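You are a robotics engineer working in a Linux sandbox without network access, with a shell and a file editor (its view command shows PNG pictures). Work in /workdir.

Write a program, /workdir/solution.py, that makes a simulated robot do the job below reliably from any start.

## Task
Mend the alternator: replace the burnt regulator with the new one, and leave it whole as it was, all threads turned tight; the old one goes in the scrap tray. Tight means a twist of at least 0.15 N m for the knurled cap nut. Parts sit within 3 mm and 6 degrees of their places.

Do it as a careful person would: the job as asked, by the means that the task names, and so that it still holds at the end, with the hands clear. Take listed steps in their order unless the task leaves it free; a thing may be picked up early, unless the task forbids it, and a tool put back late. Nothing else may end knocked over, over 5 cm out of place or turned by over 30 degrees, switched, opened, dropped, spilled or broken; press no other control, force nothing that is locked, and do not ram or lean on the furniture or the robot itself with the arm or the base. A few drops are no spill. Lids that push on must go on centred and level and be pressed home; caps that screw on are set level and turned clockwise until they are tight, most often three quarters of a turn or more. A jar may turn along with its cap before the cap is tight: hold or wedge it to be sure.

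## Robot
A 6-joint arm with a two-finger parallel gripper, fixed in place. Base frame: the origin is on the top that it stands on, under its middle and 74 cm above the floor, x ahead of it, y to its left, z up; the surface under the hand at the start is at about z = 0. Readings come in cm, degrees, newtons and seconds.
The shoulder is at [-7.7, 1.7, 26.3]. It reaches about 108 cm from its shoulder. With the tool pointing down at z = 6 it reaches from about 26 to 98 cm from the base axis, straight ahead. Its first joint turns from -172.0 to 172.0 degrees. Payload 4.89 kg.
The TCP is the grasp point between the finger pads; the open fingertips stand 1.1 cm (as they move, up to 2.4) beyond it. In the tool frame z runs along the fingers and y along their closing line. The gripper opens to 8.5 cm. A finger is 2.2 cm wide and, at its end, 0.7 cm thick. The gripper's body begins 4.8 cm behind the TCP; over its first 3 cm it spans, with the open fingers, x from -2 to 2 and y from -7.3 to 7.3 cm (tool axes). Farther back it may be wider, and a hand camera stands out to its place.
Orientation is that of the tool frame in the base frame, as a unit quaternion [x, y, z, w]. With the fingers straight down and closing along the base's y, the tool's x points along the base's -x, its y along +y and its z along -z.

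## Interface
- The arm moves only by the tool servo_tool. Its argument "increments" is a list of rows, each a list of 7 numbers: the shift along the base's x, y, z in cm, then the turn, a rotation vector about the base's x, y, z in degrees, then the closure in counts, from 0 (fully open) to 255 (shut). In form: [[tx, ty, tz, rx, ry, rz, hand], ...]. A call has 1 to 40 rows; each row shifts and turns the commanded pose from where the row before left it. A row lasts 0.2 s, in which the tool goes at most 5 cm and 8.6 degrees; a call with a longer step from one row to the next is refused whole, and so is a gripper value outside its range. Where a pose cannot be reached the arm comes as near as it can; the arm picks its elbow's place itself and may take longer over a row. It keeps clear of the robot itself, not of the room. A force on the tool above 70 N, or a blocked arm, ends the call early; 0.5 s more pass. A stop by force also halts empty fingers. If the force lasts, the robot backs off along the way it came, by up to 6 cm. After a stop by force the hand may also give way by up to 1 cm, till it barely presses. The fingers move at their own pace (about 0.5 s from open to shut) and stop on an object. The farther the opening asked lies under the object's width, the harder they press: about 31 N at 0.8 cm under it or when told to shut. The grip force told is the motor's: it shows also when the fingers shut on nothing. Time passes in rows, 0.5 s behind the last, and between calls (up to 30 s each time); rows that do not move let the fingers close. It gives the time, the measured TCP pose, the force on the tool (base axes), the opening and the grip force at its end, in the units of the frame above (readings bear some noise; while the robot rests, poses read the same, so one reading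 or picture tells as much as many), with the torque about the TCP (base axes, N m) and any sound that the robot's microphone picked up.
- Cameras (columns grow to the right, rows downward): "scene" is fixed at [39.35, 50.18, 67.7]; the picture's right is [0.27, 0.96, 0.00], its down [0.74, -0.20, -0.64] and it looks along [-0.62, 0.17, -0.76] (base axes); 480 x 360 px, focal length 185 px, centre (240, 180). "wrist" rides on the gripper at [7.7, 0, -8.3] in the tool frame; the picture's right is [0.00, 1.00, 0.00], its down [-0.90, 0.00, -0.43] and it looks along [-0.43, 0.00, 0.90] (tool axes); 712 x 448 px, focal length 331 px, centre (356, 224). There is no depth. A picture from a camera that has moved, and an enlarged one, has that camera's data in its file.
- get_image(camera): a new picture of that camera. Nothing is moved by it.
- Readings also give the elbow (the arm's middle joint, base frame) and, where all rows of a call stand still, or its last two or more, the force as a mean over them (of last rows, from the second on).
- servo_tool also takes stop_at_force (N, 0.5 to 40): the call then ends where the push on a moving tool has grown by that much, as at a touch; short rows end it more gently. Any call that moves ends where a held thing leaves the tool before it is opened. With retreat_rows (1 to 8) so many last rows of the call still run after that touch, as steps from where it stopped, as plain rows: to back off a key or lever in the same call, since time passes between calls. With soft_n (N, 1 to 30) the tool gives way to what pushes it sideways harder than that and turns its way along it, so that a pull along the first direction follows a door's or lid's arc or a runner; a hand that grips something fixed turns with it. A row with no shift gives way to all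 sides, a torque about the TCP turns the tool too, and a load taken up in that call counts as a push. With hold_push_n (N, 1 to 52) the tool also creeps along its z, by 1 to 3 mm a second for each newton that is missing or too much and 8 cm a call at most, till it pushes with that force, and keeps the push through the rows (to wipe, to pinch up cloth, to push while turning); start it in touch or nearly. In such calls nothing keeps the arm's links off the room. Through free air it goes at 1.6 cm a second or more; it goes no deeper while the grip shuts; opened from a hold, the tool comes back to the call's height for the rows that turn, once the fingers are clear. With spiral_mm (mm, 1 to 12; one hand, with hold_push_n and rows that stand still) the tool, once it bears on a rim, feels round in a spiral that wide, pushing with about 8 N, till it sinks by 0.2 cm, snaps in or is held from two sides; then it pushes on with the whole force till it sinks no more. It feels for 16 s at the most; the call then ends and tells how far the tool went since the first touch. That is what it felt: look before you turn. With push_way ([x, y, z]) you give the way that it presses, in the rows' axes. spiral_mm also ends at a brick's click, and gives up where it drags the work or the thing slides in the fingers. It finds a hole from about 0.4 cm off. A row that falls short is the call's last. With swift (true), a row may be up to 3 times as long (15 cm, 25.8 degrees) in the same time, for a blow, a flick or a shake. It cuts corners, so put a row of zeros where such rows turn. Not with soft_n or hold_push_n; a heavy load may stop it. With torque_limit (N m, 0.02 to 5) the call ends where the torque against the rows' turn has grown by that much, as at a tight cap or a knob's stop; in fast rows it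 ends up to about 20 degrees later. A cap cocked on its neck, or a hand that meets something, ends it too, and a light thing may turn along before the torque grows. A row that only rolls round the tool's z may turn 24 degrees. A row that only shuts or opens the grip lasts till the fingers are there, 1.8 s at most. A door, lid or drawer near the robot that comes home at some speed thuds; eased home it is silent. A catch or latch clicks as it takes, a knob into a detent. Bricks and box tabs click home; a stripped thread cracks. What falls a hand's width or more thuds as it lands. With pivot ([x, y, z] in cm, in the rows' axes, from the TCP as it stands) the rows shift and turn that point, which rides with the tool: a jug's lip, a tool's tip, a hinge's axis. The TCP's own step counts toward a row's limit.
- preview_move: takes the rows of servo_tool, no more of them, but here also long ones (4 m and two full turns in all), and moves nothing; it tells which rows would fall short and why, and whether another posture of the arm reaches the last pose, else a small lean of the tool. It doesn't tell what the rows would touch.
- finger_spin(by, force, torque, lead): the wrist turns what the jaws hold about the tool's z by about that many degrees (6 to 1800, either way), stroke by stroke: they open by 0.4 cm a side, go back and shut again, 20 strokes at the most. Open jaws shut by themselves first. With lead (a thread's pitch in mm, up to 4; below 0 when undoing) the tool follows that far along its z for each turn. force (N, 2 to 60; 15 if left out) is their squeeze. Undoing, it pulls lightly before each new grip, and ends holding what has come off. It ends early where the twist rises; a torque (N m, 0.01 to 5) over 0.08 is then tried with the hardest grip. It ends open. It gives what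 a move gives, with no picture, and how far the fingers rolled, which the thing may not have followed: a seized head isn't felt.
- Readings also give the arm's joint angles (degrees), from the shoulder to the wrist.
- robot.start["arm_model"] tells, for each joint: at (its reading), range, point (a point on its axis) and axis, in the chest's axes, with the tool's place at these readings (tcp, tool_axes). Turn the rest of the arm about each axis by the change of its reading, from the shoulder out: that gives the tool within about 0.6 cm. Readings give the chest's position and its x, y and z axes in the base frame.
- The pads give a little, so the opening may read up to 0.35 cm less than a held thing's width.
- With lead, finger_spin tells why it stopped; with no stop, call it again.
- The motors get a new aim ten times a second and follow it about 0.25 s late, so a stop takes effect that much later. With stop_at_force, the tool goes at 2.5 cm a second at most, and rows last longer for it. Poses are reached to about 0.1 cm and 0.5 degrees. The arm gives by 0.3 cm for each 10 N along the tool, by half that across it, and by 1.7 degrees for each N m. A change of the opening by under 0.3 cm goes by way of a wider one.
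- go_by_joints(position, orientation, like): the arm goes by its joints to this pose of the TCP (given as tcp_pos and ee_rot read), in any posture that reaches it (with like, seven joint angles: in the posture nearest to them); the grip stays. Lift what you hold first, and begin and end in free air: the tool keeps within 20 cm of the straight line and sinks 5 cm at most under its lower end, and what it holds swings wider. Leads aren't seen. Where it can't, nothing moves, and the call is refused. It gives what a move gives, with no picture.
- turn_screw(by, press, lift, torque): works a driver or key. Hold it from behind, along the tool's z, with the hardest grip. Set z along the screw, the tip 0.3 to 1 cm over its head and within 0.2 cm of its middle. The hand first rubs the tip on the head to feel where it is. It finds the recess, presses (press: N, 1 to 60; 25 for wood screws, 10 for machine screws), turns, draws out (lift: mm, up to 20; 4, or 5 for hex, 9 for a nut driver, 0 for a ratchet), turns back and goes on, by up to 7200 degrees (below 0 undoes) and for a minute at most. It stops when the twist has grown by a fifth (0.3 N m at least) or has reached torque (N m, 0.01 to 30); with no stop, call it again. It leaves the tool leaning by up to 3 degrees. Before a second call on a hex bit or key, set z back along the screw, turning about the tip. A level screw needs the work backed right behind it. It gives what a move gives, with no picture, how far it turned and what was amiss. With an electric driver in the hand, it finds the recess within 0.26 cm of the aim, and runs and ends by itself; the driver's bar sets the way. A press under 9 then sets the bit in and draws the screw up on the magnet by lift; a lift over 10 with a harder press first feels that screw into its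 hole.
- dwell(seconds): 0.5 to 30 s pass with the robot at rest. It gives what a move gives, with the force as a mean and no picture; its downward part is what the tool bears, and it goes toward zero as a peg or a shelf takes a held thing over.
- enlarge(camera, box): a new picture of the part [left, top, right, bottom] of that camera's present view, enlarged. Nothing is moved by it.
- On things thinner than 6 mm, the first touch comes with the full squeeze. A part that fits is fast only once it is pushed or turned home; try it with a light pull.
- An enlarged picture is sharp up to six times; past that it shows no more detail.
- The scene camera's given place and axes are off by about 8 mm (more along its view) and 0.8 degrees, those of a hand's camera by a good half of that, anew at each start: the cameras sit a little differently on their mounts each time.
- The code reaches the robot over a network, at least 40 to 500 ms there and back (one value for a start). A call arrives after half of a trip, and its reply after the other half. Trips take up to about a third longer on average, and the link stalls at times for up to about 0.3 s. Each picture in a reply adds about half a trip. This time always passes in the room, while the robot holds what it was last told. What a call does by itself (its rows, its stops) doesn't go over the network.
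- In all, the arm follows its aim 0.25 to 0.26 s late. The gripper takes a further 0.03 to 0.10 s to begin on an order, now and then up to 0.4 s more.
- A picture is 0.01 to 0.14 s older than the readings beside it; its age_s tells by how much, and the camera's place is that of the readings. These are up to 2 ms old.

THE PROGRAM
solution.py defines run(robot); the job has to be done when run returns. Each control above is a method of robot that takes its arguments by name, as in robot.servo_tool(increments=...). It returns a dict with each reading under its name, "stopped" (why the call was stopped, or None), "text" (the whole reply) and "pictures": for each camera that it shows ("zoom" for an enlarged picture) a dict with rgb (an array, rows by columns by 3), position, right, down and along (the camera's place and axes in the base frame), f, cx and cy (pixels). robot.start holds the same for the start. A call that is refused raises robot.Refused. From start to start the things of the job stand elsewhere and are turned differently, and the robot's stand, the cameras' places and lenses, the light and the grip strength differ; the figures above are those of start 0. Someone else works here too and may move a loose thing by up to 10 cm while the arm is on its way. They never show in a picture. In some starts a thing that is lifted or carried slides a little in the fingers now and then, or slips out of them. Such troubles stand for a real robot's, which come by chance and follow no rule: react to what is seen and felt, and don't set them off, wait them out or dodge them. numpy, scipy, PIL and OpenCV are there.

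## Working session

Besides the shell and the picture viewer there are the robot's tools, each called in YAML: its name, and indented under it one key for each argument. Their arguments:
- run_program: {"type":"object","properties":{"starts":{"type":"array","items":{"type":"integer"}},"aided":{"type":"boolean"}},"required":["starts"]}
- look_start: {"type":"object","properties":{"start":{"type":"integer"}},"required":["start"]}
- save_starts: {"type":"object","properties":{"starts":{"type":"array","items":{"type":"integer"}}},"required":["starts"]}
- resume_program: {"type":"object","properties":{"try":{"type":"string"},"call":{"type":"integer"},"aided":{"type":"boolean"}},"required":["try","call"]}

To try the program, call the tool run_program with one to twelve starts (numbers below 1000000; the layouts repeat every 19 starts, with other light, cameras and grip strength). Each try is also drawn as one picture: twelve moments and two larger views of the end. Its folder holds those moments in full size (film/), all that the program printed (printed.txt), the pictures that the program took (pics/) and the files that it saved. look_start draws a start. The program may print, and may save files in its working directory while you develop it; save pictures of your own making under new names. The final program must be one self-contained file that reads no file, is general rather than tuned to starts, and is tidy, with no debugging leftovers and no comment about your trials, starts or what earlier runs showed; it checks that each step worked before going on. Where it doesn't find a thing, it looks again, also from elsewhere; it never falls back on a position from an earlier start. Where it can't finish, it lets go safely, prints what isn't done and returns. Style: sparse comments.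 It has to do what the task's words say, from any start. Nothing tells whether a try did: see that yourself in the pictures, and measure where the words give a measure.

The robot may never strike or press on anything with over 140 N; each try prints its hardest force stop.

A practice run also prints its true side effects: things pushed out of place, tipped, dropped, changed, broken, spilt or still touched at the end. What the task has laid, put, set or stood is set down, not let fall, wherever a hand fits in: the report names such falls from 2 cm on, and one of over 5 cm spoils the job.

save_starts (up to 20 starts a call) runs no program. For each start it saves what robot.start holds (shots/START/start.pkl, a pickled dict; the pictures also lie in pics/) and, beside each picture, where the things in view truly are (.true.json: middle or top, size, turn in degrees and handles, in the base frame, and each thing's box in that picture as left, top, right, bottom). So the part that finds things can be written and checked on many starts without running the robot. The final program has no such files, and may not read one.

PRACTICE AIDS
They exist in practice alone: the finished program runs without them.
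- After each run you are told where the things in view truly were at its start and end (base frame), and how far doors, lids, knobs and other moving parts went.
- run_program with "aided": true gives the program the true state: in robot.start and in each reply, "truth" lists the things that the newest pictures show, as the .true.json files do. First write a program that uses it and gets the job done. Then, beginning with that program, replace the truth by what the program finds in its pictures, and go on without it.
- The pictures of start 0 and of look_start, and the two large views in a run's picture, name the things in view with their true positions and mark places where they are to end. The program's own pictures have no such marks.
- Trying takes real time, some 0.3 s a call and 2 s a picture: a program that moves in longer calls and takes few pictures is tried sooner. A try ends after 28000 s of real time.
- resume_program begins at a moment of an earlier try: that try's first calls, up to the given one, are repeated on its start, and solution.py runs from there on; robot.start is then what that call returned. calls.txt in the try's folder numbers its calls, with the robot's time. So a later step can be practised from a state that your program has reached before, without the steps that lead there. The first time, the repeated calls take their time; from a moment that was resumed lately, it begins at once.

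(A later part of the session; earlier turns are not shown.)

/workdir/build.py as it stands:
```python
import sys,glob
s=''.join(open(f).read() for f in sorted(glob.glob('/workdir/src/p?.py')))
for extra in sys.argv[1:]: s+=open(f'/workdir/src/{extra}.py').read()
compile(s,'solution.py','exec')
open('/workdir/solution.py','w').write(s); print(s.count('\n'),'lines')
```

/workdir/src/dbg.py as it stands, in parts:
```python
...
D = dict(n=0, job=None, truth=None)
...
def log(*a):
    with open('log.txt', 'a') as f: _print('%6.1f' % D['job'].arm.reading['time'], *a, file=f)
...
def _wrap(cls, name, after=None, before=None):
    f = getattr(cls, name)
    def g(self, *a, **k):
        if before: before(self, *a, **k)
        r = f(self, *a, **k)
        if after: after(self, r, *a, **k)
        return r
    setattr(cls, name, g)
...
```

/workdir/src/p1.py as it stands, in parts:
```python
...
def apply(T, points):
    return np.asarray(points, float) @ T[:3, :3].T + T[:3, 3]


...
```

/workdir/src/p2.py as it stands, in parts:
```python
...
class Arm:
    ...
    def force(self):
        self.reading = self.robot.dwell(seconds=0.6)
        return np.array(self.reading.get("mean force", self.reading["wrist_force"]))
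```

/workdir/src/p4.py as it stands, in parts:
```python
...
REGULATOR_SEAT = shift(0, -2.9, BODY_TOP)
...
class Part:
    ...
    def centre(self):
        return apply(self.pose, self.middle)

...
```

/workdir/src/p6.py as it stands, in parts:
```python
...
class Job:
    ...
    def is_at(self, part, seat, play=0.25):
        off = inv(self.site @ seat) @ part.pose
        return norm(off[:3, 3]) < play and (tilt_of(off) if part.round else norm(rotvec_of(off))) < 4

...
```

run_program:
  starts: [10,11,13]
  aided: true

```text
start 10: the program ran to its end; ended at 1035 s after 311 calls; force stops 0; side effects: none; picture: runs/017_start10/film.png
truly, at the start (base frame, cm): regulator middle [13.5, 72.0, 1.1], turned 152.0 degrees; alternator cover middle [11.5, 47.0, 13.7], turned 90.0 degrees; knurled cap nut middle [11.5, 42.8, 14.9], turned 90.0 degrees; knurled cap nut middle [11.5, 51.2, 14.9], turned 90.0 degrees; alt scrap top [24.3, 69.6, 0.4], turned 82.0 degrees
truly, at the end (base frame, cm): alternator cover middle [11.6, 47.0, 13.7], turned 91.0 degrees; knurled cap nut middle [11.5, 42.8, 14.9], turned 170.0 degrees; knurled cap nut middle [11.5, 51.2, 14.9], turned -139.0 degrees; burnt regulator middle [24.0, 69.7, 1.5], turned 82.0 degrees; alt scrap top [24.3, 69.6, 0.4], turned 82.0 degrees; scrap tray middle [24.3, 69.6, 1.4], turned 82.0 degrees
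done: checking the scrap tray

start 11: the program ran to its end; ended at 1018 s after 325 calls; force stops 0; side effects: none; picture: runs/017_start11/film.png
truly, at the start (base frame, cm): regulator middle [53.2, -21.5, 1.1], turned -81.0 degrees; alternator cover middle [37.0, -21.5, 13.7], turned 0.0 degrees; knurled cap nut middle [32.8, -21.5, 14.9], turned 0.0 degrees; knurled cap nut middle [41.2, -21.5, 14.9], turned 0.0 degrees; alt scrap top [68.1, -20.3, 0.4], turned -17.0 degrees; scrap tray middle [68.1, -20.3, 1.4], turned -17.0 degrees
truly, at the end (base frame, cm): alternator cover middle [37.1, -21.5, 13.7], turned -1.0 degrees; knurled cap nut middle [32.8, -21.5, 14.9], turned -5.0 degrees; knurled cap nut middle [41.2, -21.5, 14.9], turned 151.0 degrees; burnt regulator middle [67.9, -20.0, 1.5], turned 28.0 degrees; alt scrap top [68.1, -20.3, 0.4], turned -17.0 degrees; scrap tray middle [68.1, -20.3, 1.4], turned -17.0 degrees; leaflet middle [65.5, 4.9, 13.3], turned -8.0 degrees
done: checking the scrap tray

start 13: the program ran to its end; ended at 1111 s after 326 calls; force stops 0; side effects: none; picture: runs/017_start13/film.png
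truly, at the start (base frame, cm): regulator middle [23.6, 56.6, 1.1], turned -57.0 degrees; alternator cover middle [11.5, 47.0, 13.7], turned 90.0 degrees; knurled cap nut middle [11.5, 42.8, 14.9], turned 90.0 degrees; knurled cap nut middle [11.5, 51.2, 14.9], turned 90.0 degrees; alt scrap top [9.4, 70.6, 0.4], turned 109.0 degrees
truly, at the end (base frame, cm): alternator cover middle [11.6, 47.0, 13.7], turned 90.0 degrees; knurled cap nut middle [11.5, 42.8, 14.9], turned 152.0 degrees; knurled cap nut middle [11.5, 51.2, 14.9], turned 154.0 degrees; burnt regulator middle [9.0, 70.4, 1.5], turned 109.0 degrees; alt scrap top [9.4, 70.6, 0.4], turned 109.0 degrees; scrap tray middle [9.4, 70.6, 1.4], turned 109.0 degrees; leaflet middle [-21.0, 76.1, 13.3], turned 77.0 degrees
done: checking the scrap tray
```

```bash
cd /workdir; cat > lg.sh <<'E'
#!/bin/bash
# usage: lg.sh run [pattern]
grep -hE "${2:-.}" runs/$1/log.txt | sed -e 's/| wrist_force[^|]*//; s/| ft_torque[^|]*//; s/| mean force[^|]*//; s/| grip_force[^|]*//; s/the commanded pose is now the measured one//; s/  */ /g' | cut -c1-${3:-250}
E
chmod +x lg.sh; ./lg.sh 017_start13; for s in 10 11; do echo == $s; ./lg.sh 017_start$s 'PRINT|lower|>|examine|pinch|False|preview'; done
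```

```text
 24.1 site [11.53 46.99 0. ] r[ 0. 0. 89.9] mount [ 7.35 0.11 -8.14]
 42.1 site [11.53 46.99 0. ] r[ 0. 0. 90.] mount [ 7.21 0.05 -8.12]
 42.1 v10 sight new regulator False None [] T[ 9.6 -12.07 1.1 ] y-147 t0
 42.1 v10 sight new regulator True [ 9.31 -11.8 0. ] r[ -0. -0. -146.5] [0.79, 0.9] T[ 9.6 -12.07 1.1 ] y-147 t0
 42.1 v10 sight scrap tray True [23.51 2.07 0. ] r[ 0. 0. 19.4] [0.29, 0.17, 0.95, 0.28, 0.19, 0.95] T[23.61 2.12 1.4 ] y19 t0
 42.1 PRINT done: finding the things
 48.6 v11 sight cap nut True [-4.2 0. 14.24] r[0. 0. 0.] [0.89, 0.86, 0.86] T[-4.19 0.03 14.9 ] y0 t0
 53.2 v12 sight cap nut True [-4.2 0. 14.13] r[0. 0. 0.] [1.0, 0.8, 0.8] T[-4.19 0.03 14.9 ] y0 t0
 58.5 > finger_spin {'by': -1800, 'lead': -1.0, 'force': 30} tcp_pos: [11.5, 42.77, 17.07] | gripper_width: 3.4 | fingers rolled: -970.0 | strokes: 6
 130.2 > finger_spin {'by': -1800, 'lead': -1.0, 'force': 30} tcp_pos: [11.48, 42.75, 17.33] | gripper_width: 3.4 | fingers rolled: -900.0 | strokes: 6
 199.4 > finger_spin {'by': -1800, 'lead': -1.0, 'force': 30} tcp_pos: [11.37, 42.84, 17.81] | gripper_width: 2.22 | fingers rolled: -360.0 | strokes: 3 | stopped: it has come off its thread and is still held
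 229.0 v13 hold cap nut [ 0.01 -0.01 0.07] r[-0. 0. 0.2] w 2.22 [0.98] at [-4.15 0.16 15.09] r[ 0.1 0.4 68.4] T[-4.09 0.13 15.9 ] y75 t0
 238.1 v14 hold cap nut [ 0.01 -0.01 0.07] r[-0. 0. 0.2] w 2.22 [0.91, 0.93] at [-13.94 -8.03 3.53] r[ 0.2 -0.1 8.6] T[-14. -8.07 4.4 ] y15 t0
 244.2 lower left -0.02 off [ 0.05 -0.07 -0.02] r[ 0.2 -0.1 0.2] F [0.1, 0.9, 0.1] touch True
 250.7 v15 sight cap nut True [-13.83 -8.07 0. ] r[0. 0. 8.4] [0.93] T[-13.8 -8.07 0.8 ] y15 t0
 256.4 v16 sight cap nut True [ 4.2 0. 14.23] r[0. 0. 0.] [0.94, 0.99, 0.99] T[ 4.21 0.03 14.9 ] y0 t0
 264.8 v17 sight cap nut True [ 4.2 0. 14.03] r[0. 0. 0.] [1.0, 0.81, 0.81] T[ 4.21 0.03 14.9 ] y0 t0
 271.2 > finger_spin {'by': -1800, 'lead': -1.0, 'force': 30} tcp_pos: [11.54, 51.19, 16.96] | gripper_width: 3.4 | fingers rolled: -911.0 | strokes: 7
 338.6 > finger_spin {'by': -1800, 'lead': -1.0, 'force': 30} tcp_pos: [11.5, 51.19, 17.25] | gripper_width: 3.4 | fingers rolled: -900.0 | strokes: 6
 408.1 > finger_spin {'by': -1800, 'lead': -1.0, 'force': 30} tcp_pos: [11.47, 51.19, 17.9] | gripper_width: 2.16 | fingers rolled: -540.0 | strokes: 4 | stopped: it has come off its thread and is still held
 450.1 v18 hold cap nut [ 0.1 -0.01 -0. ] r[-0.1 0.1 -0. ] w 2.16 [0.97] at [ 4.25 -0.03 15.25] r[ -0.4 -0.3 -169.5] T[ 4.21 0.03 15.9 ] y177 t0
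 459.1 v19 hold cap nut [ 0.09 -0.02 0. ] r[-0.1 0.1 -0. ] w 2.16 [1.0, 0.99] at [13.86 11.55 3.49] r[ 0. -0. 160.4] T[13.81 11.62 4.2 ] y147 t1
 464.8 lower left 0.11 off [-0.08 -0. 0.11] r[-0. -0. -0.1] F [0.2, -0.7, -0.4] touch True
 471.2 v20 sight cap nut True [13.86 11.65 0. ] r[ 0. 0. 160.5] [0.99] T[13.81 11.62 0.8 ] y147 t0
 471.2 PRINT done: taking off the cap nuts
 479.2 v21 sight cover True [ 0.02 0. 11. ] r[ 0. 0. -0.] [0.98] T[ 0.01 0.03 13.7 ] y0 t0
 486.3 v22 sight cover True [ 0.01 0.01 11. ] r[ 0. 0. -0.4] [0.86] T[ 0.01 0.03 13.7 ] y0 t0
 492.7 v23 hold cover [ 0.01 -0.01 0.02] r[-0. 0.2 -0.8] w 2.41 [0.79] at [ 0.02 -0.02 11.01] r[0.3 0.3 0.6] T[ 0.01 -0.07 13.7 ] y0 t0
 503.2 v24 hold cover [ 0.06 -0. -0.04] r[ 0.3 0.2 -1.5] w 2.41 [0.78, 0.92] at [ -6.89 -18.95 3.65] r[ -0.5 0.2 -28.8] T[ -6.9 -18.97 6.2 ] y-30 t1
 509.4 lower left 0.06 off [0.07 0. 0.06] r[-0. -0. -0.] F [0.2, -0.1, 0.1] touch True
 516.5 v25 sight cover True [ -6.78 -18.83 0. ] r[ 0. 0. -30.9] [0.97] T[ -6.8 -18.77 2.7 ] y-31 t0
 516.5 PRINT done: taking off the cover
 522.6 v26 sight burnt regulator True [-0.01 -2.9 11. ] r[ 0. 0. -0.1] [0.96] T[ 0.01 -2.57 12.1 ] y0 t0
 529.9 v27 sight burnt regulator True [-0.02 -2.87 11. ] r[ 0. 0. -0.1] [0.92] T[ 0.01 -2.57 12.1 ] y0 t0
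 536.9 v28 hold burnt regulator [ 0.1 -0.01 -0.05] r[ 0. -0. -0.1] w 4.41 [0.75] at [ 0.06 -2.85 11.01] r[-0. 0. 0.] T[ 0.01 -2.57 12.1 ] y0 t0
 545.9 v29 sight scrap tray True [23.54 2.26 0. ] r[ 0. 0. 19.2] [0.91] T[23.61 2.12 1.4 ] y19 t0
 550.7 v30 hold burnt regulator [ 0.1 -0.01 -0.05] r[ 0. -0.1 -0.1] w 4.41 [0.81, 0.81] at [23.47 2.24 3.76] r[ 0. 0.1 19.3] T[23.41 2.52 4.9 ] y19 t0
 557.0 lower left 0.02 off [-0.02 0.01 0.02] r[0.1 0.1 0.1] F [-0.7, -0.1, 0.2] touch True
 563.6 v31 sight burnt regulator True [23.5 2.28 0.4 ] r[ 0. 0. 19.2] [0.92] T[23.41 2.52 1.5 ] y19 t0
 568.9 v32 sight scrap tray True [23.5 2.21 0. ] r[ 0. 0. 19.3] [0.98] T[23.61 2.12 1.4 ] y19 t0
 568.9 PRINT done: putting the burnt regulator in the scrap tray
 574.4 v33 sight new regulator True [ 9.42 -11.78 0. ] r[ -0. -0. -146.8] [0.97] T[ 9.6 -12.07 1.1 ] y-147 t0
 584.9 v34 sight new regulator True [ 9.4 -11.78 0. ] r[ -0. -0. -146.8] [0.95] T[ 9.6 -12.07 1.1 ] y-147 t0
 590.9 v35 hold new regulator [ 0.02 -0.02 0.11] r[-0.2 0.1 -0. ] w 4.39 [0.91] at [ 9.48 -11.75 0.01] r[ -0.1 -0.2 -146.6] T[ 9.6 -11.97 1.1 ] y-147 t0
 604.4 v36 hold new regulator [ 0.02 -0.02 0.11] r[-0.2 0.1 -0.1] w 4.39 [0.93, 0.93] at [-0.06 -2.88 14.07] r[-0. 0.1 -0.1] T[-0.09 -2.57 15.2 ] y0 t0
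 611.4 lower left 0.03 off [0.04 0.01 0.03] r[-0. 0.1 -0.1] F [-0.7, -0.5, 0.2] touch True
 618.0 v37 sight new regulator True [ 0.04 -2.87 11. ] r[ 0. 0. -0.2] [0.97] T[ 0.01 -2.57 12.1 ] y0 t0
 618.0 PRINT done: fitting the new regulator
 622.9 v38 sight cover True [ -6.79 -18.79 0. ] r[ 0. 0. -31.2] [0.74] T[ -6.8 -18.77 2.7 ] y-31 t0
 630.3 v39 sight cover True [ -6.75 -18.81 0. ] r[ 0. 0. -30.9] [0.91] T[ -6.8 -18.77 2.7 ] y-31 t0
 635.7 v40 hold cover [ 0.05 -0.02 0.01] r[-0.1 -0.1 -0.1] w 2.42 [0.88] at [ -6.81 -18.86 0.02] r[ -0.1 -0. -30.7] T[ -6.8 -18.87 2.7 ] y-31 t0
 646.1 v41 hold cover [ 0.05 -0.02 0. ] r[-0. -0.1 -0.1] w 2.42 [0.97, 0.97] at [ 0.03 -0.04 15.97] r[-0.1 -0. -0. ] T[ 0.01 -0.07 18.6 ] y0 t0
 655.5 lower left 0.02 off [ 0.04 -0.04 0.02] r[ 0. -0.1 -0. ] F [0.4, 0.2, 0.3] touch True
 662.6 v42 sight cover True [ 0.01 -0.04 11. ] r[ 0. 0. -0.4] [1.0] T[ 0.01 -0.07 13.7 ] y0 t0
 662.6 PRINT done: fitting the cover
 668.7 v43 sight cap nut False [-13.83 -8.07 0. ] r[0. 0. 8.4] [0.0] T[-14.29 -1.57 0.8 ] y49 t0
 668.7 v44 sight cap nut True [-14.34 -1.47 0. ] r[ -0. -0. -90.] [0.0, 0.98] T[-14.29 -1.47 0.8 ] y49 t0
 673.8 v45 sight cap nut True [-14.33 -1.5 0. ] r[ -0. -0. -90.] [0.9] T[-14.29 -1.47 0.8 ] y49 t0
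 679.4 v46 hold cap nut [ 0.06 -0. 0.08] r[0.3 0. 0. ] w 2.19 [0.94] at [-14.39 -1.56 -0.01] r[ -0.7 -0.1 -90. ] T[-14.39 -1.57 0.8 ] y49 t0
 687.6 v47 hold cap nut [ 0.08 -0.01 0.08] r[0.3 0. 0. ] w 2.19 [0.97, 0.96] at [-4.21 0.08 16.28] r[ 0.2 0. -59.7] T[-4.19 0.13 17.1 ] y79 t0
 694.2 lower left 0.04 off [0.02 0.01 0.04] r[0.1 0.2 0.3] F [-2.9, -1.6, 0.9] touch True
 702.3 v48 sight cap nut True [-4.2 0. 14.74] r[0. 0. 0.] [0.92, 0.82, 0.82] T[-4.19 0.03 15.5 ] y76 t0
 706.5 v49 sight cap nut True [-4.2 0. 14.63] r[0. 0. 0.] [1.0, 0.84, 0.84] T[-4.19 0.03 15.5 ] y76 t0
 711.0 > finger_spin {'by': 1800, 'lead': 1.0, 'force': 35, 'torque': 0.16} tcp_pos: [11.52, 42.79, 16.94] | gripper_width: 3.3 | fingers rolled: 1080.0 | strokes: 7
 771.5 > finger_spin {'by': 1800, 'lead': 1.0, 'force': 35, 'torque': 0.16} tcp_pos: [11.49, 42.77, 16.81] | gripper_width: 3.3 | fingers rolled: 1080.0 | strokes: 7
 839.9 > finger_spin {'by': 1800, 'lead': 1.0, 'force': 35, 'torque': 0.16} tcp_pos: [11.49, 42.73, 16.79] | gripper_width: 3.3 | fingers rolled: 2.0 | strokes: 2 | stopped: the twist at the wrist rose to the torque asked for
 863.0 > finger_spin {'by': 60, 'force': 60, 'torque': 0.23} tcp_pos: [11.5, 42.8, 16.7] | gripper_width: 3.3 | fingers rolled: 2.0 | strokes: 2 | stopped: the twist at the wrist rose to the torque asked for
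 878.7 v50 sight cap nut True [-4.2 0. 14.12] r[0. 0. 0.] [0.91, 0.95, 0.95] T[-4.19 0.03 14.9 ] y62 t0
 884.9 v51 sight cap nut True [13.83 11.61 0. ] r[ 0. 0. 160.5] [0.99] T[13.81 11.62 0.8 ] y147 t0
 888.9 v52 sight cap nut True [13.81 11.54 0. ] r[ 0. 0. 160.5] [0.99] T[13.81 11.62 0.8 ] y147 t0
 896.4 v53 hold cap nut [-0.07 -0.02 -0.02] r[-0.1 0.1 0.1] w 2.17 [0.99] at [13.83 11.52 -0.04] r[ 0.4 -0.2 160.5] T[13.81 11.52 0.8 ] y146 t0
 905.6 v54 hold cap nut [-0.09 -0.02 -0.02] r[-0.1 0.1 0.1] w 2.17 [0.97, 0.99] at [ 4.29 -0.06 16.24] r[ 0. -0.4 90.2] T[ 4.21 0.03 17. ] y76 t0
 912.0 lower left -0.03 off [-0.04 -0.02 -0.03] r[ 0.1 -0.1 -0.1] F [0.4, 0.2, 0.8] touch True
 918.2 v55 sight cap nut True [ 4.2 0. 14.7] r[0. 0. 0.] [0.92, 0.84, 0.84] T[ 4.21 0.03 15.5 ] y76 t0
 922.7 v56 sight cap nut True [ 4.2 0. 14.67] r[0. 0. 0.] [0.97, 0.93, 0.93] T[ 4.21 0.03 15.5 ] y76 t0
 928.9 > finger_spin {'by': 1800, 'lead': 1.0, 'force': 35, 'torque': 0.16} tcp_pos: [11.54, 51.14, 17.02] | gripper_width: 3.27 | fingers rolled: 1010.0 | strokes: 7
 988.5 > finger_spin {'by': 1800, 'lead': 1.0, 'force': 35, 'torque': 0.16} tcp_pos: [11.53, 51.19, 16.63] | gripper_width: 3.27 | fingers rolled: 1080.0 | strokes: 7
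1059.2 > finger_spin {'by': 60, 'force': 60, 'torque': 0.23} tcp_pos: [11.51, 51.2, 16.81] | gripper_width: 3.27 | fingers rolled: 60.0 | strokes: 1
1072.5 > finger_spin {'by': 60, 'force': 60, 'torque': 0.2} tcp_pos: [11.5, 51.21, 16.79] | gripper_width: 3.27 | fingers rolled: 24.0 | strokes: 2 | stopped: the twist at the wrist rose to the torque asked for
1098.0 v57 sight cap nut True [ 4.2 0. 14.13] r[0. 0. 0.] [0.91, 0.97, 0.97] T[ 4.21 0.03 14.9 ] y64 t0
1098.0 PRINT done: tightening the cap nuts
1103.6 v58 sight burnt regulator True [23.51 2.28 0.4 ] r[ 0. 0. 19.1] [0.91] T[23.41 2.52 1.5 ] y19 t0
1108.0 v59 sight scrap tray True [23.56 2.23 0. ] r[ 0. 0. 19.3] [0.96] T[23.61 2.12 1.4 ] y19 t0
1108.0 PRINT done: checking the scrap tray
1110.7 END cpu 6
== 10
 38.4 v10 sight scrap tray False None [0.29, 0.17, 0.28, 0.17] T[ 22.65 -12.74 1.4 ] y-8 t0
 38.4 v10 sight scrap tray False None [0.34, 0.13, 0.13, 0.7, 0.39, 0.13, 0.13, 0.7] T[ 22.65 -12.74 1.4 ] y-8 t0
 38.4 v10 sight scrap tray False None [0.11, 0.61, 0.12, 0.62] T[ 22.65 -12.74 1.4 ] y-8 t0
 38.4 v10 sight scrap tray False None [0.16, 0.15] T[ 22.65 -12.74 1.4 ] y-8 t0
 44.7 PRINT done: finding the things
 58.5 > finger_spin {'by': -1800, 'lead': -1.0, 'force': 30} tcp_pos: [11.5, 42.8, 17.06] | gripper_width: 3.3 | fingers rolled: -970.0 | strokes: 6
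 129.3 > finger_spin {'by': -1800, 'lead': -1.0, 'force': 30} tcp_pos: [11.46, 42.77, 17.27] | gripper_width: 3.37 | fingers rolled: -900.0 | strokes: 6
 200.5 > finger_spin {'by': -1800, 'lead': -1.0, 'force': 30} tcp_pos: [11.51, 42.79, 17.79] | gripper_width: 2.19 | fingers rolled: -360.0 | strokes: 3 | stopped: it has come off its thread and is still held
 242.6 lower left 0.01 off [-0.01 -0.05 0.01] r[-0.2 0.1 -0.1] F [0.0, -0.2, -0.4] touch True
 265.5 > finger_spin {'by': -1800, 'lead': -1.0, 'force': 30} tcp_pos: [11.51, 51.24, 17.22] | gripper_width: 3.3 | fingers rolled: -911.0 | strokes: 7
 334.9 > finger_spin {'by': -1800, 'lead': -1.0, 'force': 30} tcp_pos: [11.57, 51.26, 17.43] | gripper_width: 3.41 | fingers rolled: -900.0 | strokes: 6
 406.5 > finger_spin {'by': -1800, 'lead': -1.0, 'force': 30} tcp_pos: [11.46, 51.15, 18.09] | gripper_width: 2.2 | fingers rolled: -540.0 | strokes: 4 | stopped: it has come off its thread and is still held
 462.3 lower left 0.08 off [-0.03 -0.04 0.08] r[ 0.2 -0.1 -0. ] F [-0.9, 0.3, 0.5] touch True
 468.1 PRINT done: taking off the cap nuts
 501.1 lower left -0.00 off [ 0.03 -0.09 -0. ] r[-0.1 -0.2 -0. ] F [0.1, 0.1, -0.2] touch True
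 507.5 PRINT done: taking off the cover
 539.8 lower left 0.02 off [ 0.08 -0.09 0.02] r[ 0.2 -0.1 0.1] F [-0.4, 0.0, -0.4] touch True
 549.3 PRINT done: putting the burnt regulator in the scrap tray
 579.3 lower left 0.96 off [ 0.03 -0.04 0.96] r[-0.2 -0.1 0.1] F [0.3, -0.2, -0.7] touch True
 581.9 lower left 0.02 off [ 0.01 -0.01 0.02] r[-0.1 -0.2 0.2] F [-0.4, -3.8, 7.8] touch False
 588.2 PRINT done: fitting the new regulator
 623.7 lower left 0.01 off [-0.02 -0.08 0. ] r[ 0.1 -0.1 -0.2] F [0.2, 0.4, 0.9] touch True
 630.1 PRINT done: fitting the cover
 658.4 lower left 0.03 off [-0.01 -0.04 0.03] r[-0.2 0.1 0.4] F [0.9, -0.1, 1.5] touch True
 671.8 > finger_spin {'by': 1800, 'lead': 1.0, 'force': 35, 'torque': 0.16} tcp_pos: [11.51, 42.73, 17.12] | gripper_width: 3.38 | fingers rolled: 1140.0 | strokes: 7
 733.4 > finger_spin {'by': 1800, 'lead': 1.0, 'force': 35, 'torque': 0.16} tcp_pos: [11.51, 42.78, 16.76] | gripper_width: 3.27 | fingers rolled: 1006.0 | strokes: 8 | stopped: the twist at the wrist rose to the torque asked for
 810.3 > finger_spin {'by': 60, 'force': 60, 'torque': 0.23} tcp_pos: [11.48, 42.79, 16.77] | gripper_width: 3.27 | fingers rolled: 2.0 | strokes: 2 | stopped: the twist at the wrist rose to the torque asked for
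 852.4 lower left 0.00 off [-0.07 0. 0. ] r[-0.1 0.1 0. ] F [1.1, 0.0, 0.3] touch True
 865.6 > finger_spin {'by': 1800, 'lead': 1.0, 'force': 35, 'torque': 0.16} tcp_pos: [11.53, 51.24, 16.94] | gripper_width: 3.26 | fingers rolled: 1190.0 | strokes: 8
 933.7 > finger_spin {'by': 1800, 'lead': 1.0, 'force': 35, 'torque': 0.16} tcp_pos: [11.52, 51.19, 16.63] | gripper_width: 3.36 | fingers rolled: 955.0 | strokes: 8 | stopped: the twist at the wrist rose to the torque asked for
1008.1 > finger_spin {'by': 60, 'force': 60, 'torque': 0.23} tcp_pos: [11.52, 51.21, 16.74] | gripper_width: 3.27 | fingers rolled: 2.0 | strokes: 2 | stopped: the twist at the wrist rose to the torque asked for
1023.0 PRINT done: tightening the cap nuts
1032.5 PRINT done: checking the scrap tray
== 11
 36.9 v10 sight scrap tray False None [0.55, 0.23, 0.48, 0.5, 0.25, 0.31, 0.55, 0.25] T[31.1 1.09 1.4 ] y-17 t0
 36.9 v10 sight scrap tray False None [0.19, 0.52, 0.52, 0.19, 0.52, 0.52] T[31.1 1.09 1.4 ] y-17 t0
 36.9 v10 sight scrap tray False None [0.15, 0.7, 0.41, 0.14, 0.72, 0.41] T[31.1 1.09 1.4 ] y-17 t0
 36.9 v10 sight scrap tray False None [0.22, 0.5, 0.35, 0.26, 0.25, 0.22, 0.5, 0.36] T[31.1 1.09 1.4 ] y-17 t0
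 45.9 PRINT done: finding the things
 59.8 > finger_spin {'by': -1800, 'lead': -1.0, 'force': 30} tcp_pos: [32.81, -21.5, 17.0] | gripper_width: 3.4 | fingers rolled: -930.0 | strokes: 6
 123.5 > finger_spin {'by': -1800, 'lead': -1.0, 'force': 30} tcp_pos: [32.82, -21.44, 17.18] | gripper_width: 3.4 | fingers rolled: -900.0 | strokes: 6
 193.7 > finger_spin {'by': -1800, 'lead': -1.0, 'force': 30} tcp_pos: [32.67, -21.46, 17.87] | gripper_width: 2.16 | fingers rolled: -360.0 | strokes: 3 | stopped: it has come off its thread and is still held
 236.8 lower left -0.04 off [-0.11 0.06 -0.04] r[-0.1 0. -0.2] F [0.2, 0.2, 0.7] touch True
 259.7 > finger_spin {'by': -1800, 'lead': -1.0, 'force': 30} tcp_pos: [41.21, -21.5, 16.93] | gripper_width: 3.43 | fingers rolled: -880.0 | strokes: 6
 322.9 > finger_spin {'by': -1800, 'lead': -1.0, 'force': 30} tcp_pos: [41.2, -21.52, 17.23] | gripper_width: 3.43 | fingers rolled: -900.0 | strokes: 6
 392.3 > finger_spin {'by': -1800, 'lead': -1.0, 'force': 30} tcp_pos: [41.19, -21.51, 17.84] | gripper_width: 2.16 | fingers rolled: -540.0 | strokes: 4 | stopped: it has come off its thread and is still held
 445.2 lower left 0.16 off [-0.05 -0.03 0.16] r[0.4 0. 0.2] F [-0.2, -0.1, 0.5] touch True
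 450.5 PRINT done: taking off the cap nuts
 481.2 lower left 0.01 off [ 0.01 -0.05 0.02] r[-0.2 -0.1 0. ] F [0.2, -0.7, 0.4] touch True
 487.1 PRINT done: taking off the cover
 521.7 lower left -0.00 off [-0. -0.05 -0. ] r[-0. -0. -0.1] F [0.5, 0.7, -0.1] touch True
 530.5 PRINT done: putting the burnt regulator in the scrap tray
 561.3 lower left -0.00 off [-0.06 -0.03 -0. ] r[-0. -0.3 -0.1] F [0.1, 0.1, 0.6] touch True
 566.8 PRINT done: fitting the new regulator
 599.9 lower left 0.01 off [ 0.08 -0.04 0.01] r[-0.1 0.1 -0.1] F [-0.8, 0.7, -0.3] touch True
 605.8 PRINT done: fitting the cover
 633.7 lower left 0.05 off [-0.02 0.01 0.05] r[ 0.2 -0.3 -0. ] F [-3.8, -1.6, -0.2] touch True
 646.5 > finger_spin {'by': 1800, 'lead': 1.0, 'force': 35, 'torque': 0.16} tcp_pos: [32.74, -21.49, 17.1] | gripper_width: 3.29 | fingers rolled: 1110.0 | strokes: 7
 707.7 > finger_spin {'by': 1800, 'lead': 1.0, 'force': 35, 'torque': 0.16} tcp_pos: [32.81, -21.52, 16.67] | gripper_width: 3.29 | fingers rolled: 1031.0 | strokes: 8 | stopped: the twist at the wrist rose to the torque asked for
 784.4 > finger_spin {'by': 60, 'force': 60, 'torque': 0.23} tcp_pos: [32.8, -21.49, 16.83] | gripper_width: 3.29 | fingers rolled: 2.0 | strokes: 2 | stopped: the twist at the wrist rose to the torque asked for
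 826.7 lower left -0.02 off [ 0.03 0.01 -0.02] r[-0.2 0.1 0.1] F [0.1, -0.3, 0.6] touch True
 841.6 > finger_spin {'by': 1800, 'lead': 1.0, 'force': 35, 'torque': 0.16} tcp_pos: [41.2, -21.5, 17.17] | gripper_width: 3.3 | fingers rolled: 1040.0 | strokes: 7
 902.8 > finger_spin {'by': 1800, 'lead': 1.0, 'force': 35, 'torque': 0.16} tcp_pos: [41.16, -21.51, 16.72] | gripper_width: 3.3 | fingers rolled: 1080.0 | strokes: 7
 970.7 > finger_spin {'by': 1800, 'lead': 1.0, 'force': 35, 'torque': 0.16} tcp_pos: [41.1, -21.51, 16.64] | gripper_width: 3.3 | fingers rolled: 32.0 | strokes: 2 | stopped: the twist at the wrist rose to the torque asked for
 992.0 > finger_spin {'by': 60, 'force': 60, 'torque': 0.23} tcp_pos: [41.21, -21.51, 16.77] | gripper_width: 3.3 | fingers rolled: 2.0 | strokes: 2 | stopped: the twist at the wrist rose to the torque asked for
1007.2 PRINT done: tightening the cap nuts
1015.5 PRINT done: checking the scrap tray
```

View /workdir/runs/017_start13/film.png

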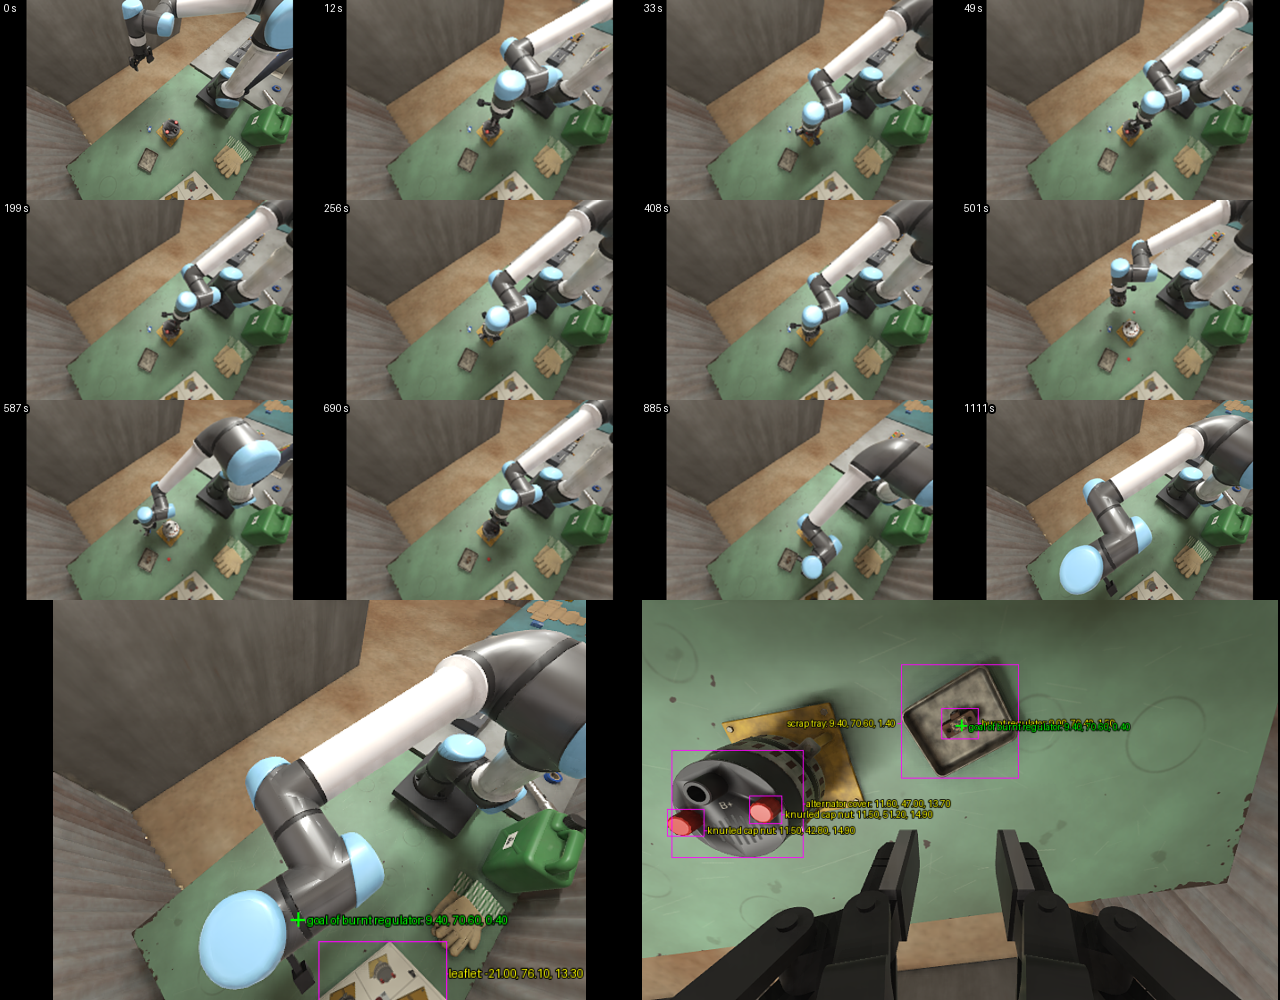

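```bash
cd /workdir && mkdir -p tmp/src_v2 && cp src/*.py tmp/src_v2/ && cat > src/x3.py <<'E'

class _Dropper:
    def __init__(s, r):
        s.r = r; s.start = r.start; s.Refused = r.Refused
        s.rng = np.random.default_rng(int(r.start['pictures']['scene']['rgb'].sum())); s.left = None; s.count = {}
    def __getattr__(s, n): return getattr(s.r, n)
    def servo_tool(s, increments, **k):
        j = D['job']
        if j is None or not j.held or s.left is None or j.arm.opening_asked: return s.r.servo_tool(increments=increments, **k)
        for i, row in enumerate(increments):
            s.left -= norm(row[:3])
            if s.left < 0:
                s.left = None; c = 255 * (1 - (j.arm.opening + 1.0) / 8.5)
                out = s.r.servo_tool(increments=increments[:i] + [r[:6] + [c] for r in increments[i:i + 2]])
                s.r.dwell(seconds=1.0); log('INJECTED DROP', j.held.name, 'tool at', apply(inv(j.site), out['tcp_pos']).round(1))
                s.r.servo_tool(increments=[[0, 0, 2.5, 0, 0, 0, c]])
                out = s.r.servo_tool(increments=[[0] * 6 + [255]]); out['stopped'] = 'the held thing left the tool'
                return out
        return s.r.servo_tool(increments=increments, **k)
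_run2 = run
def run(robot):
    d = _Dropper(robot)
    def arm_drop(j, r, part, *a):
        key = (id(part), j.is_at(j.new, REGULATOR_SEAT)); d.left = None
        if d.count.get(key, 0) < (2 if part is j.new else 1) and not j.grasp.flaw and (part is not j.cover or COVER_DROPS):
            d.count[key] = d.count.get(key, 0) + 1; d.left = d.rng.uniform(0, 17) + (0 if part.centre[2] > 8 else 14)
    _wrap(Job, 'pick', arm_drop)
    _run2(d)
COVER_DROPS = False
E
python3 build.py dbg x3
```

```text
1556 lines
```

run_program:
  starts: [14,15,16,17]
  aided: true

```text
start 14: the program ran to its end; ended at 1907 s after 1137 calls; force stops 0; side effects: none; picture: runs/018_start14/film.png
truly, at the start (base frame, cm): regulator middle [61.7, -36.5, 1.1], turned -156.0 degrees; alternator cover middle [37.0, -21.5, 13.7], turned 0.0 degrees; alt scrap top [60.3, -13.7, 0.4], turned -4.0 degrees; leaflet middle [60.0, 10.3, 13.3], turned 1.0 degrees; scrap tray middle [60.3, -13.7, 1.4], turned -4.0 degrees
truly, at the end (base frame, cm): regulator middle [54.3, -31.5, 1.2], turned -29.0 degrees; alternator cover middle [43.8, -40.4, 2.7], turned 30.0 degrees; burnt regulator middle [60.1, -13.4, 1.5], turned 41.0 degrees; alt scrap top [60.3, -13.7, 0.4], turned -4.0 degrees; scrap tray middle [60.3, -13.7, 1.4], turned -4.0 degrees
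a part slipped out of the fingers; looking again
a part slipped out of the fingers; looking again
the fingers met something on their way to the cap nut; looking again
the fingers met something on their way to the cap nut; looking again
the fingers met something on their way to the cap nut; looking again
the fingers met something on their way to the cap nut; looking again
a part slipped out of the fingers; looking again
a part slipped out of the fingers; looking again
a part slipped out of the fingers; looking again
stopped: the new regulator could not be brought to its place
not done: fitting the new regulator, fitting the cover, tightening the cap nuts, checking the scrap tray

start 15: the program ran to its end; ended at 1303 s after 830 calls; force stops 0; side effects: none; picture: runs/018_start15/film.png
truly, at the start (base frame, cm): regulator middle [19.1, 61.1, 1.1], turned -20.0 degrees; alternator cover middle [11.5, 47.0, 13.7], turned 90.0 degrees; knurled cap nut middle [11.5, 42.8, 14.9], turned 90.0 degrees; knurled cap nut middle [11.5, 51.2, 14.9], turned 90.0 degrees; alt scrap top [8.0, 65.3, 0.4], turned 64.0 degrees; scrap tray middle [8.0, 65.3, 1.4], turned 64.0 degrees
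truly, at the end (base frame, cm): alternator cover middle [11.5, 47.1, 13.7], turned 90.0 degrees; knurled cap nut middle [6.0, 40.8, 1.4], turned -34.0 degrees; knurled cap nut middle [27.7, 46.5, 0.8], turned 29.0 degrees; burnt regulator middle [7.8, 65.4, 1.5], turned 64.0 degrees; alt scrap top [8.0, 65.3, 0.4], turned 64.0 degrees
a part slipped out of the fingers; looking again
a part slipped out of the fingers; looking again
a part slipped out of the fingers; looking again
a part slipped out of the fingers; looking again
a part slipped out of the fingers; looking again
a part slipped out of the fingers; looking again
stopped: the cap nut is nowhere to be seen
not done: tightening the cap nuts, checking the scrap tray

start 16: the program ran to its end; ended at 1145 s after 654 calls; force stops 0; side effects: alt burnt was dropped, not set down; picture: runs/018_start16/film.png
truly, at the start (base frame, cm): regulator middle [18.0, -63.8, 1.1], turned -141.0 degrees; alternator cover middle [23.5, -52.0, 13.7], turned -90.0 degrees; knurled cap nut middle [23.5, -56.2, 14.9], turned -90.0 degrees; alt scrap top [7.7, -73.2, 0.4], turned -79.0 degrees; jerry can middle [67.0, -6.0, 13.5], turned -86.0 degrees
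truly, at the end (base frame, cm): regulator middle [18.0, -63.8, 1.1], turned -140.0 degrees; alternator cover middle [4.8, -45.2, 2.7], turned -90.0 degrees; knurled cap nut middle [23.6, -31.9, 0.8], turned -158.0 degrees; knurled cap nut middle [8.6, -57.3, 0.8], turned 68.0 degrees; burnt regulator middle [19.9, -57.2, 1.7], turned -66.0 degrees; alt scrap top [7.7, -73.2, 0.4], turned -79.0 degrees; jerry can middle [67.0, -6.0, 13.5], turned -86.0 degrees; work gloves middle [64.4, -36.1, 1.3], turned -98.0 degrees
a part slipped out of the fingers; looking again
a part slipped out of the fingers; looking again
a part slipped out of the fingers; looking again
stopped: the burnt regulator is nowhere to be seen
not done: putting the burnt regulator in the scrap tray, fitting the new regulator, fitting the cover, tightening the cap nuts, checking the scrap tray

start 17: the program ran to its end; ended at 1122 s after 908 calls; force stops 0; side effects: none; picture: runs/018_start17/film.png
truly, at the start (base frame, cm): regulator middle [30.8, 60.5, 1.1], turned -30.0 degrees; alternator cover middle [16.5, 52.0, 13.7], turned 90.0 degrees; knurled cap nut middle [16.5, 47.8, 14.9], turned 90.0 degrees; knurled cap nut middle [16.5, 56.2, 14.9], turned 90.0 degrees; alt scrap top [16.2, 76.2, 0.4], turned 6.0 degrees; scrap tray middle [16.2, 76.2, 1.4], turned 6.0 degrees
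truly, at the end (base frame, cm): regulator middle [30.8, 60.5, 1.1], turned -30.0 degrees; alternator cover middle [16.5, 52.0, 13.7], turned 90.0 degrees; knurled cap nut middle [16.5, 56.2, 14.9], turned 90.0 degrees; alt scrap top [16.2, 76.2, 0.4], turned 6.0 degrees
a part slipped out of the fingers; looking again
the arm was stopped on its way; looking again
the fingers did not get hold of the cap nut; looking again
the cap nut is nowhere to be seen; looking again
the cap nut is nowhere to be seen; looking again
the fingers did not get hold of the cap nut; looking again
the cap nut is nowhere to be seen; looking again
stopped: the cap nut is nowhere to be seen
not done: taking off the cap nuts, taking off the cover, putting the burnt regulator in the scrap tray, fitting the new regulator, fitting the cover, tightening the cap nuts, checking the scrap tray
```

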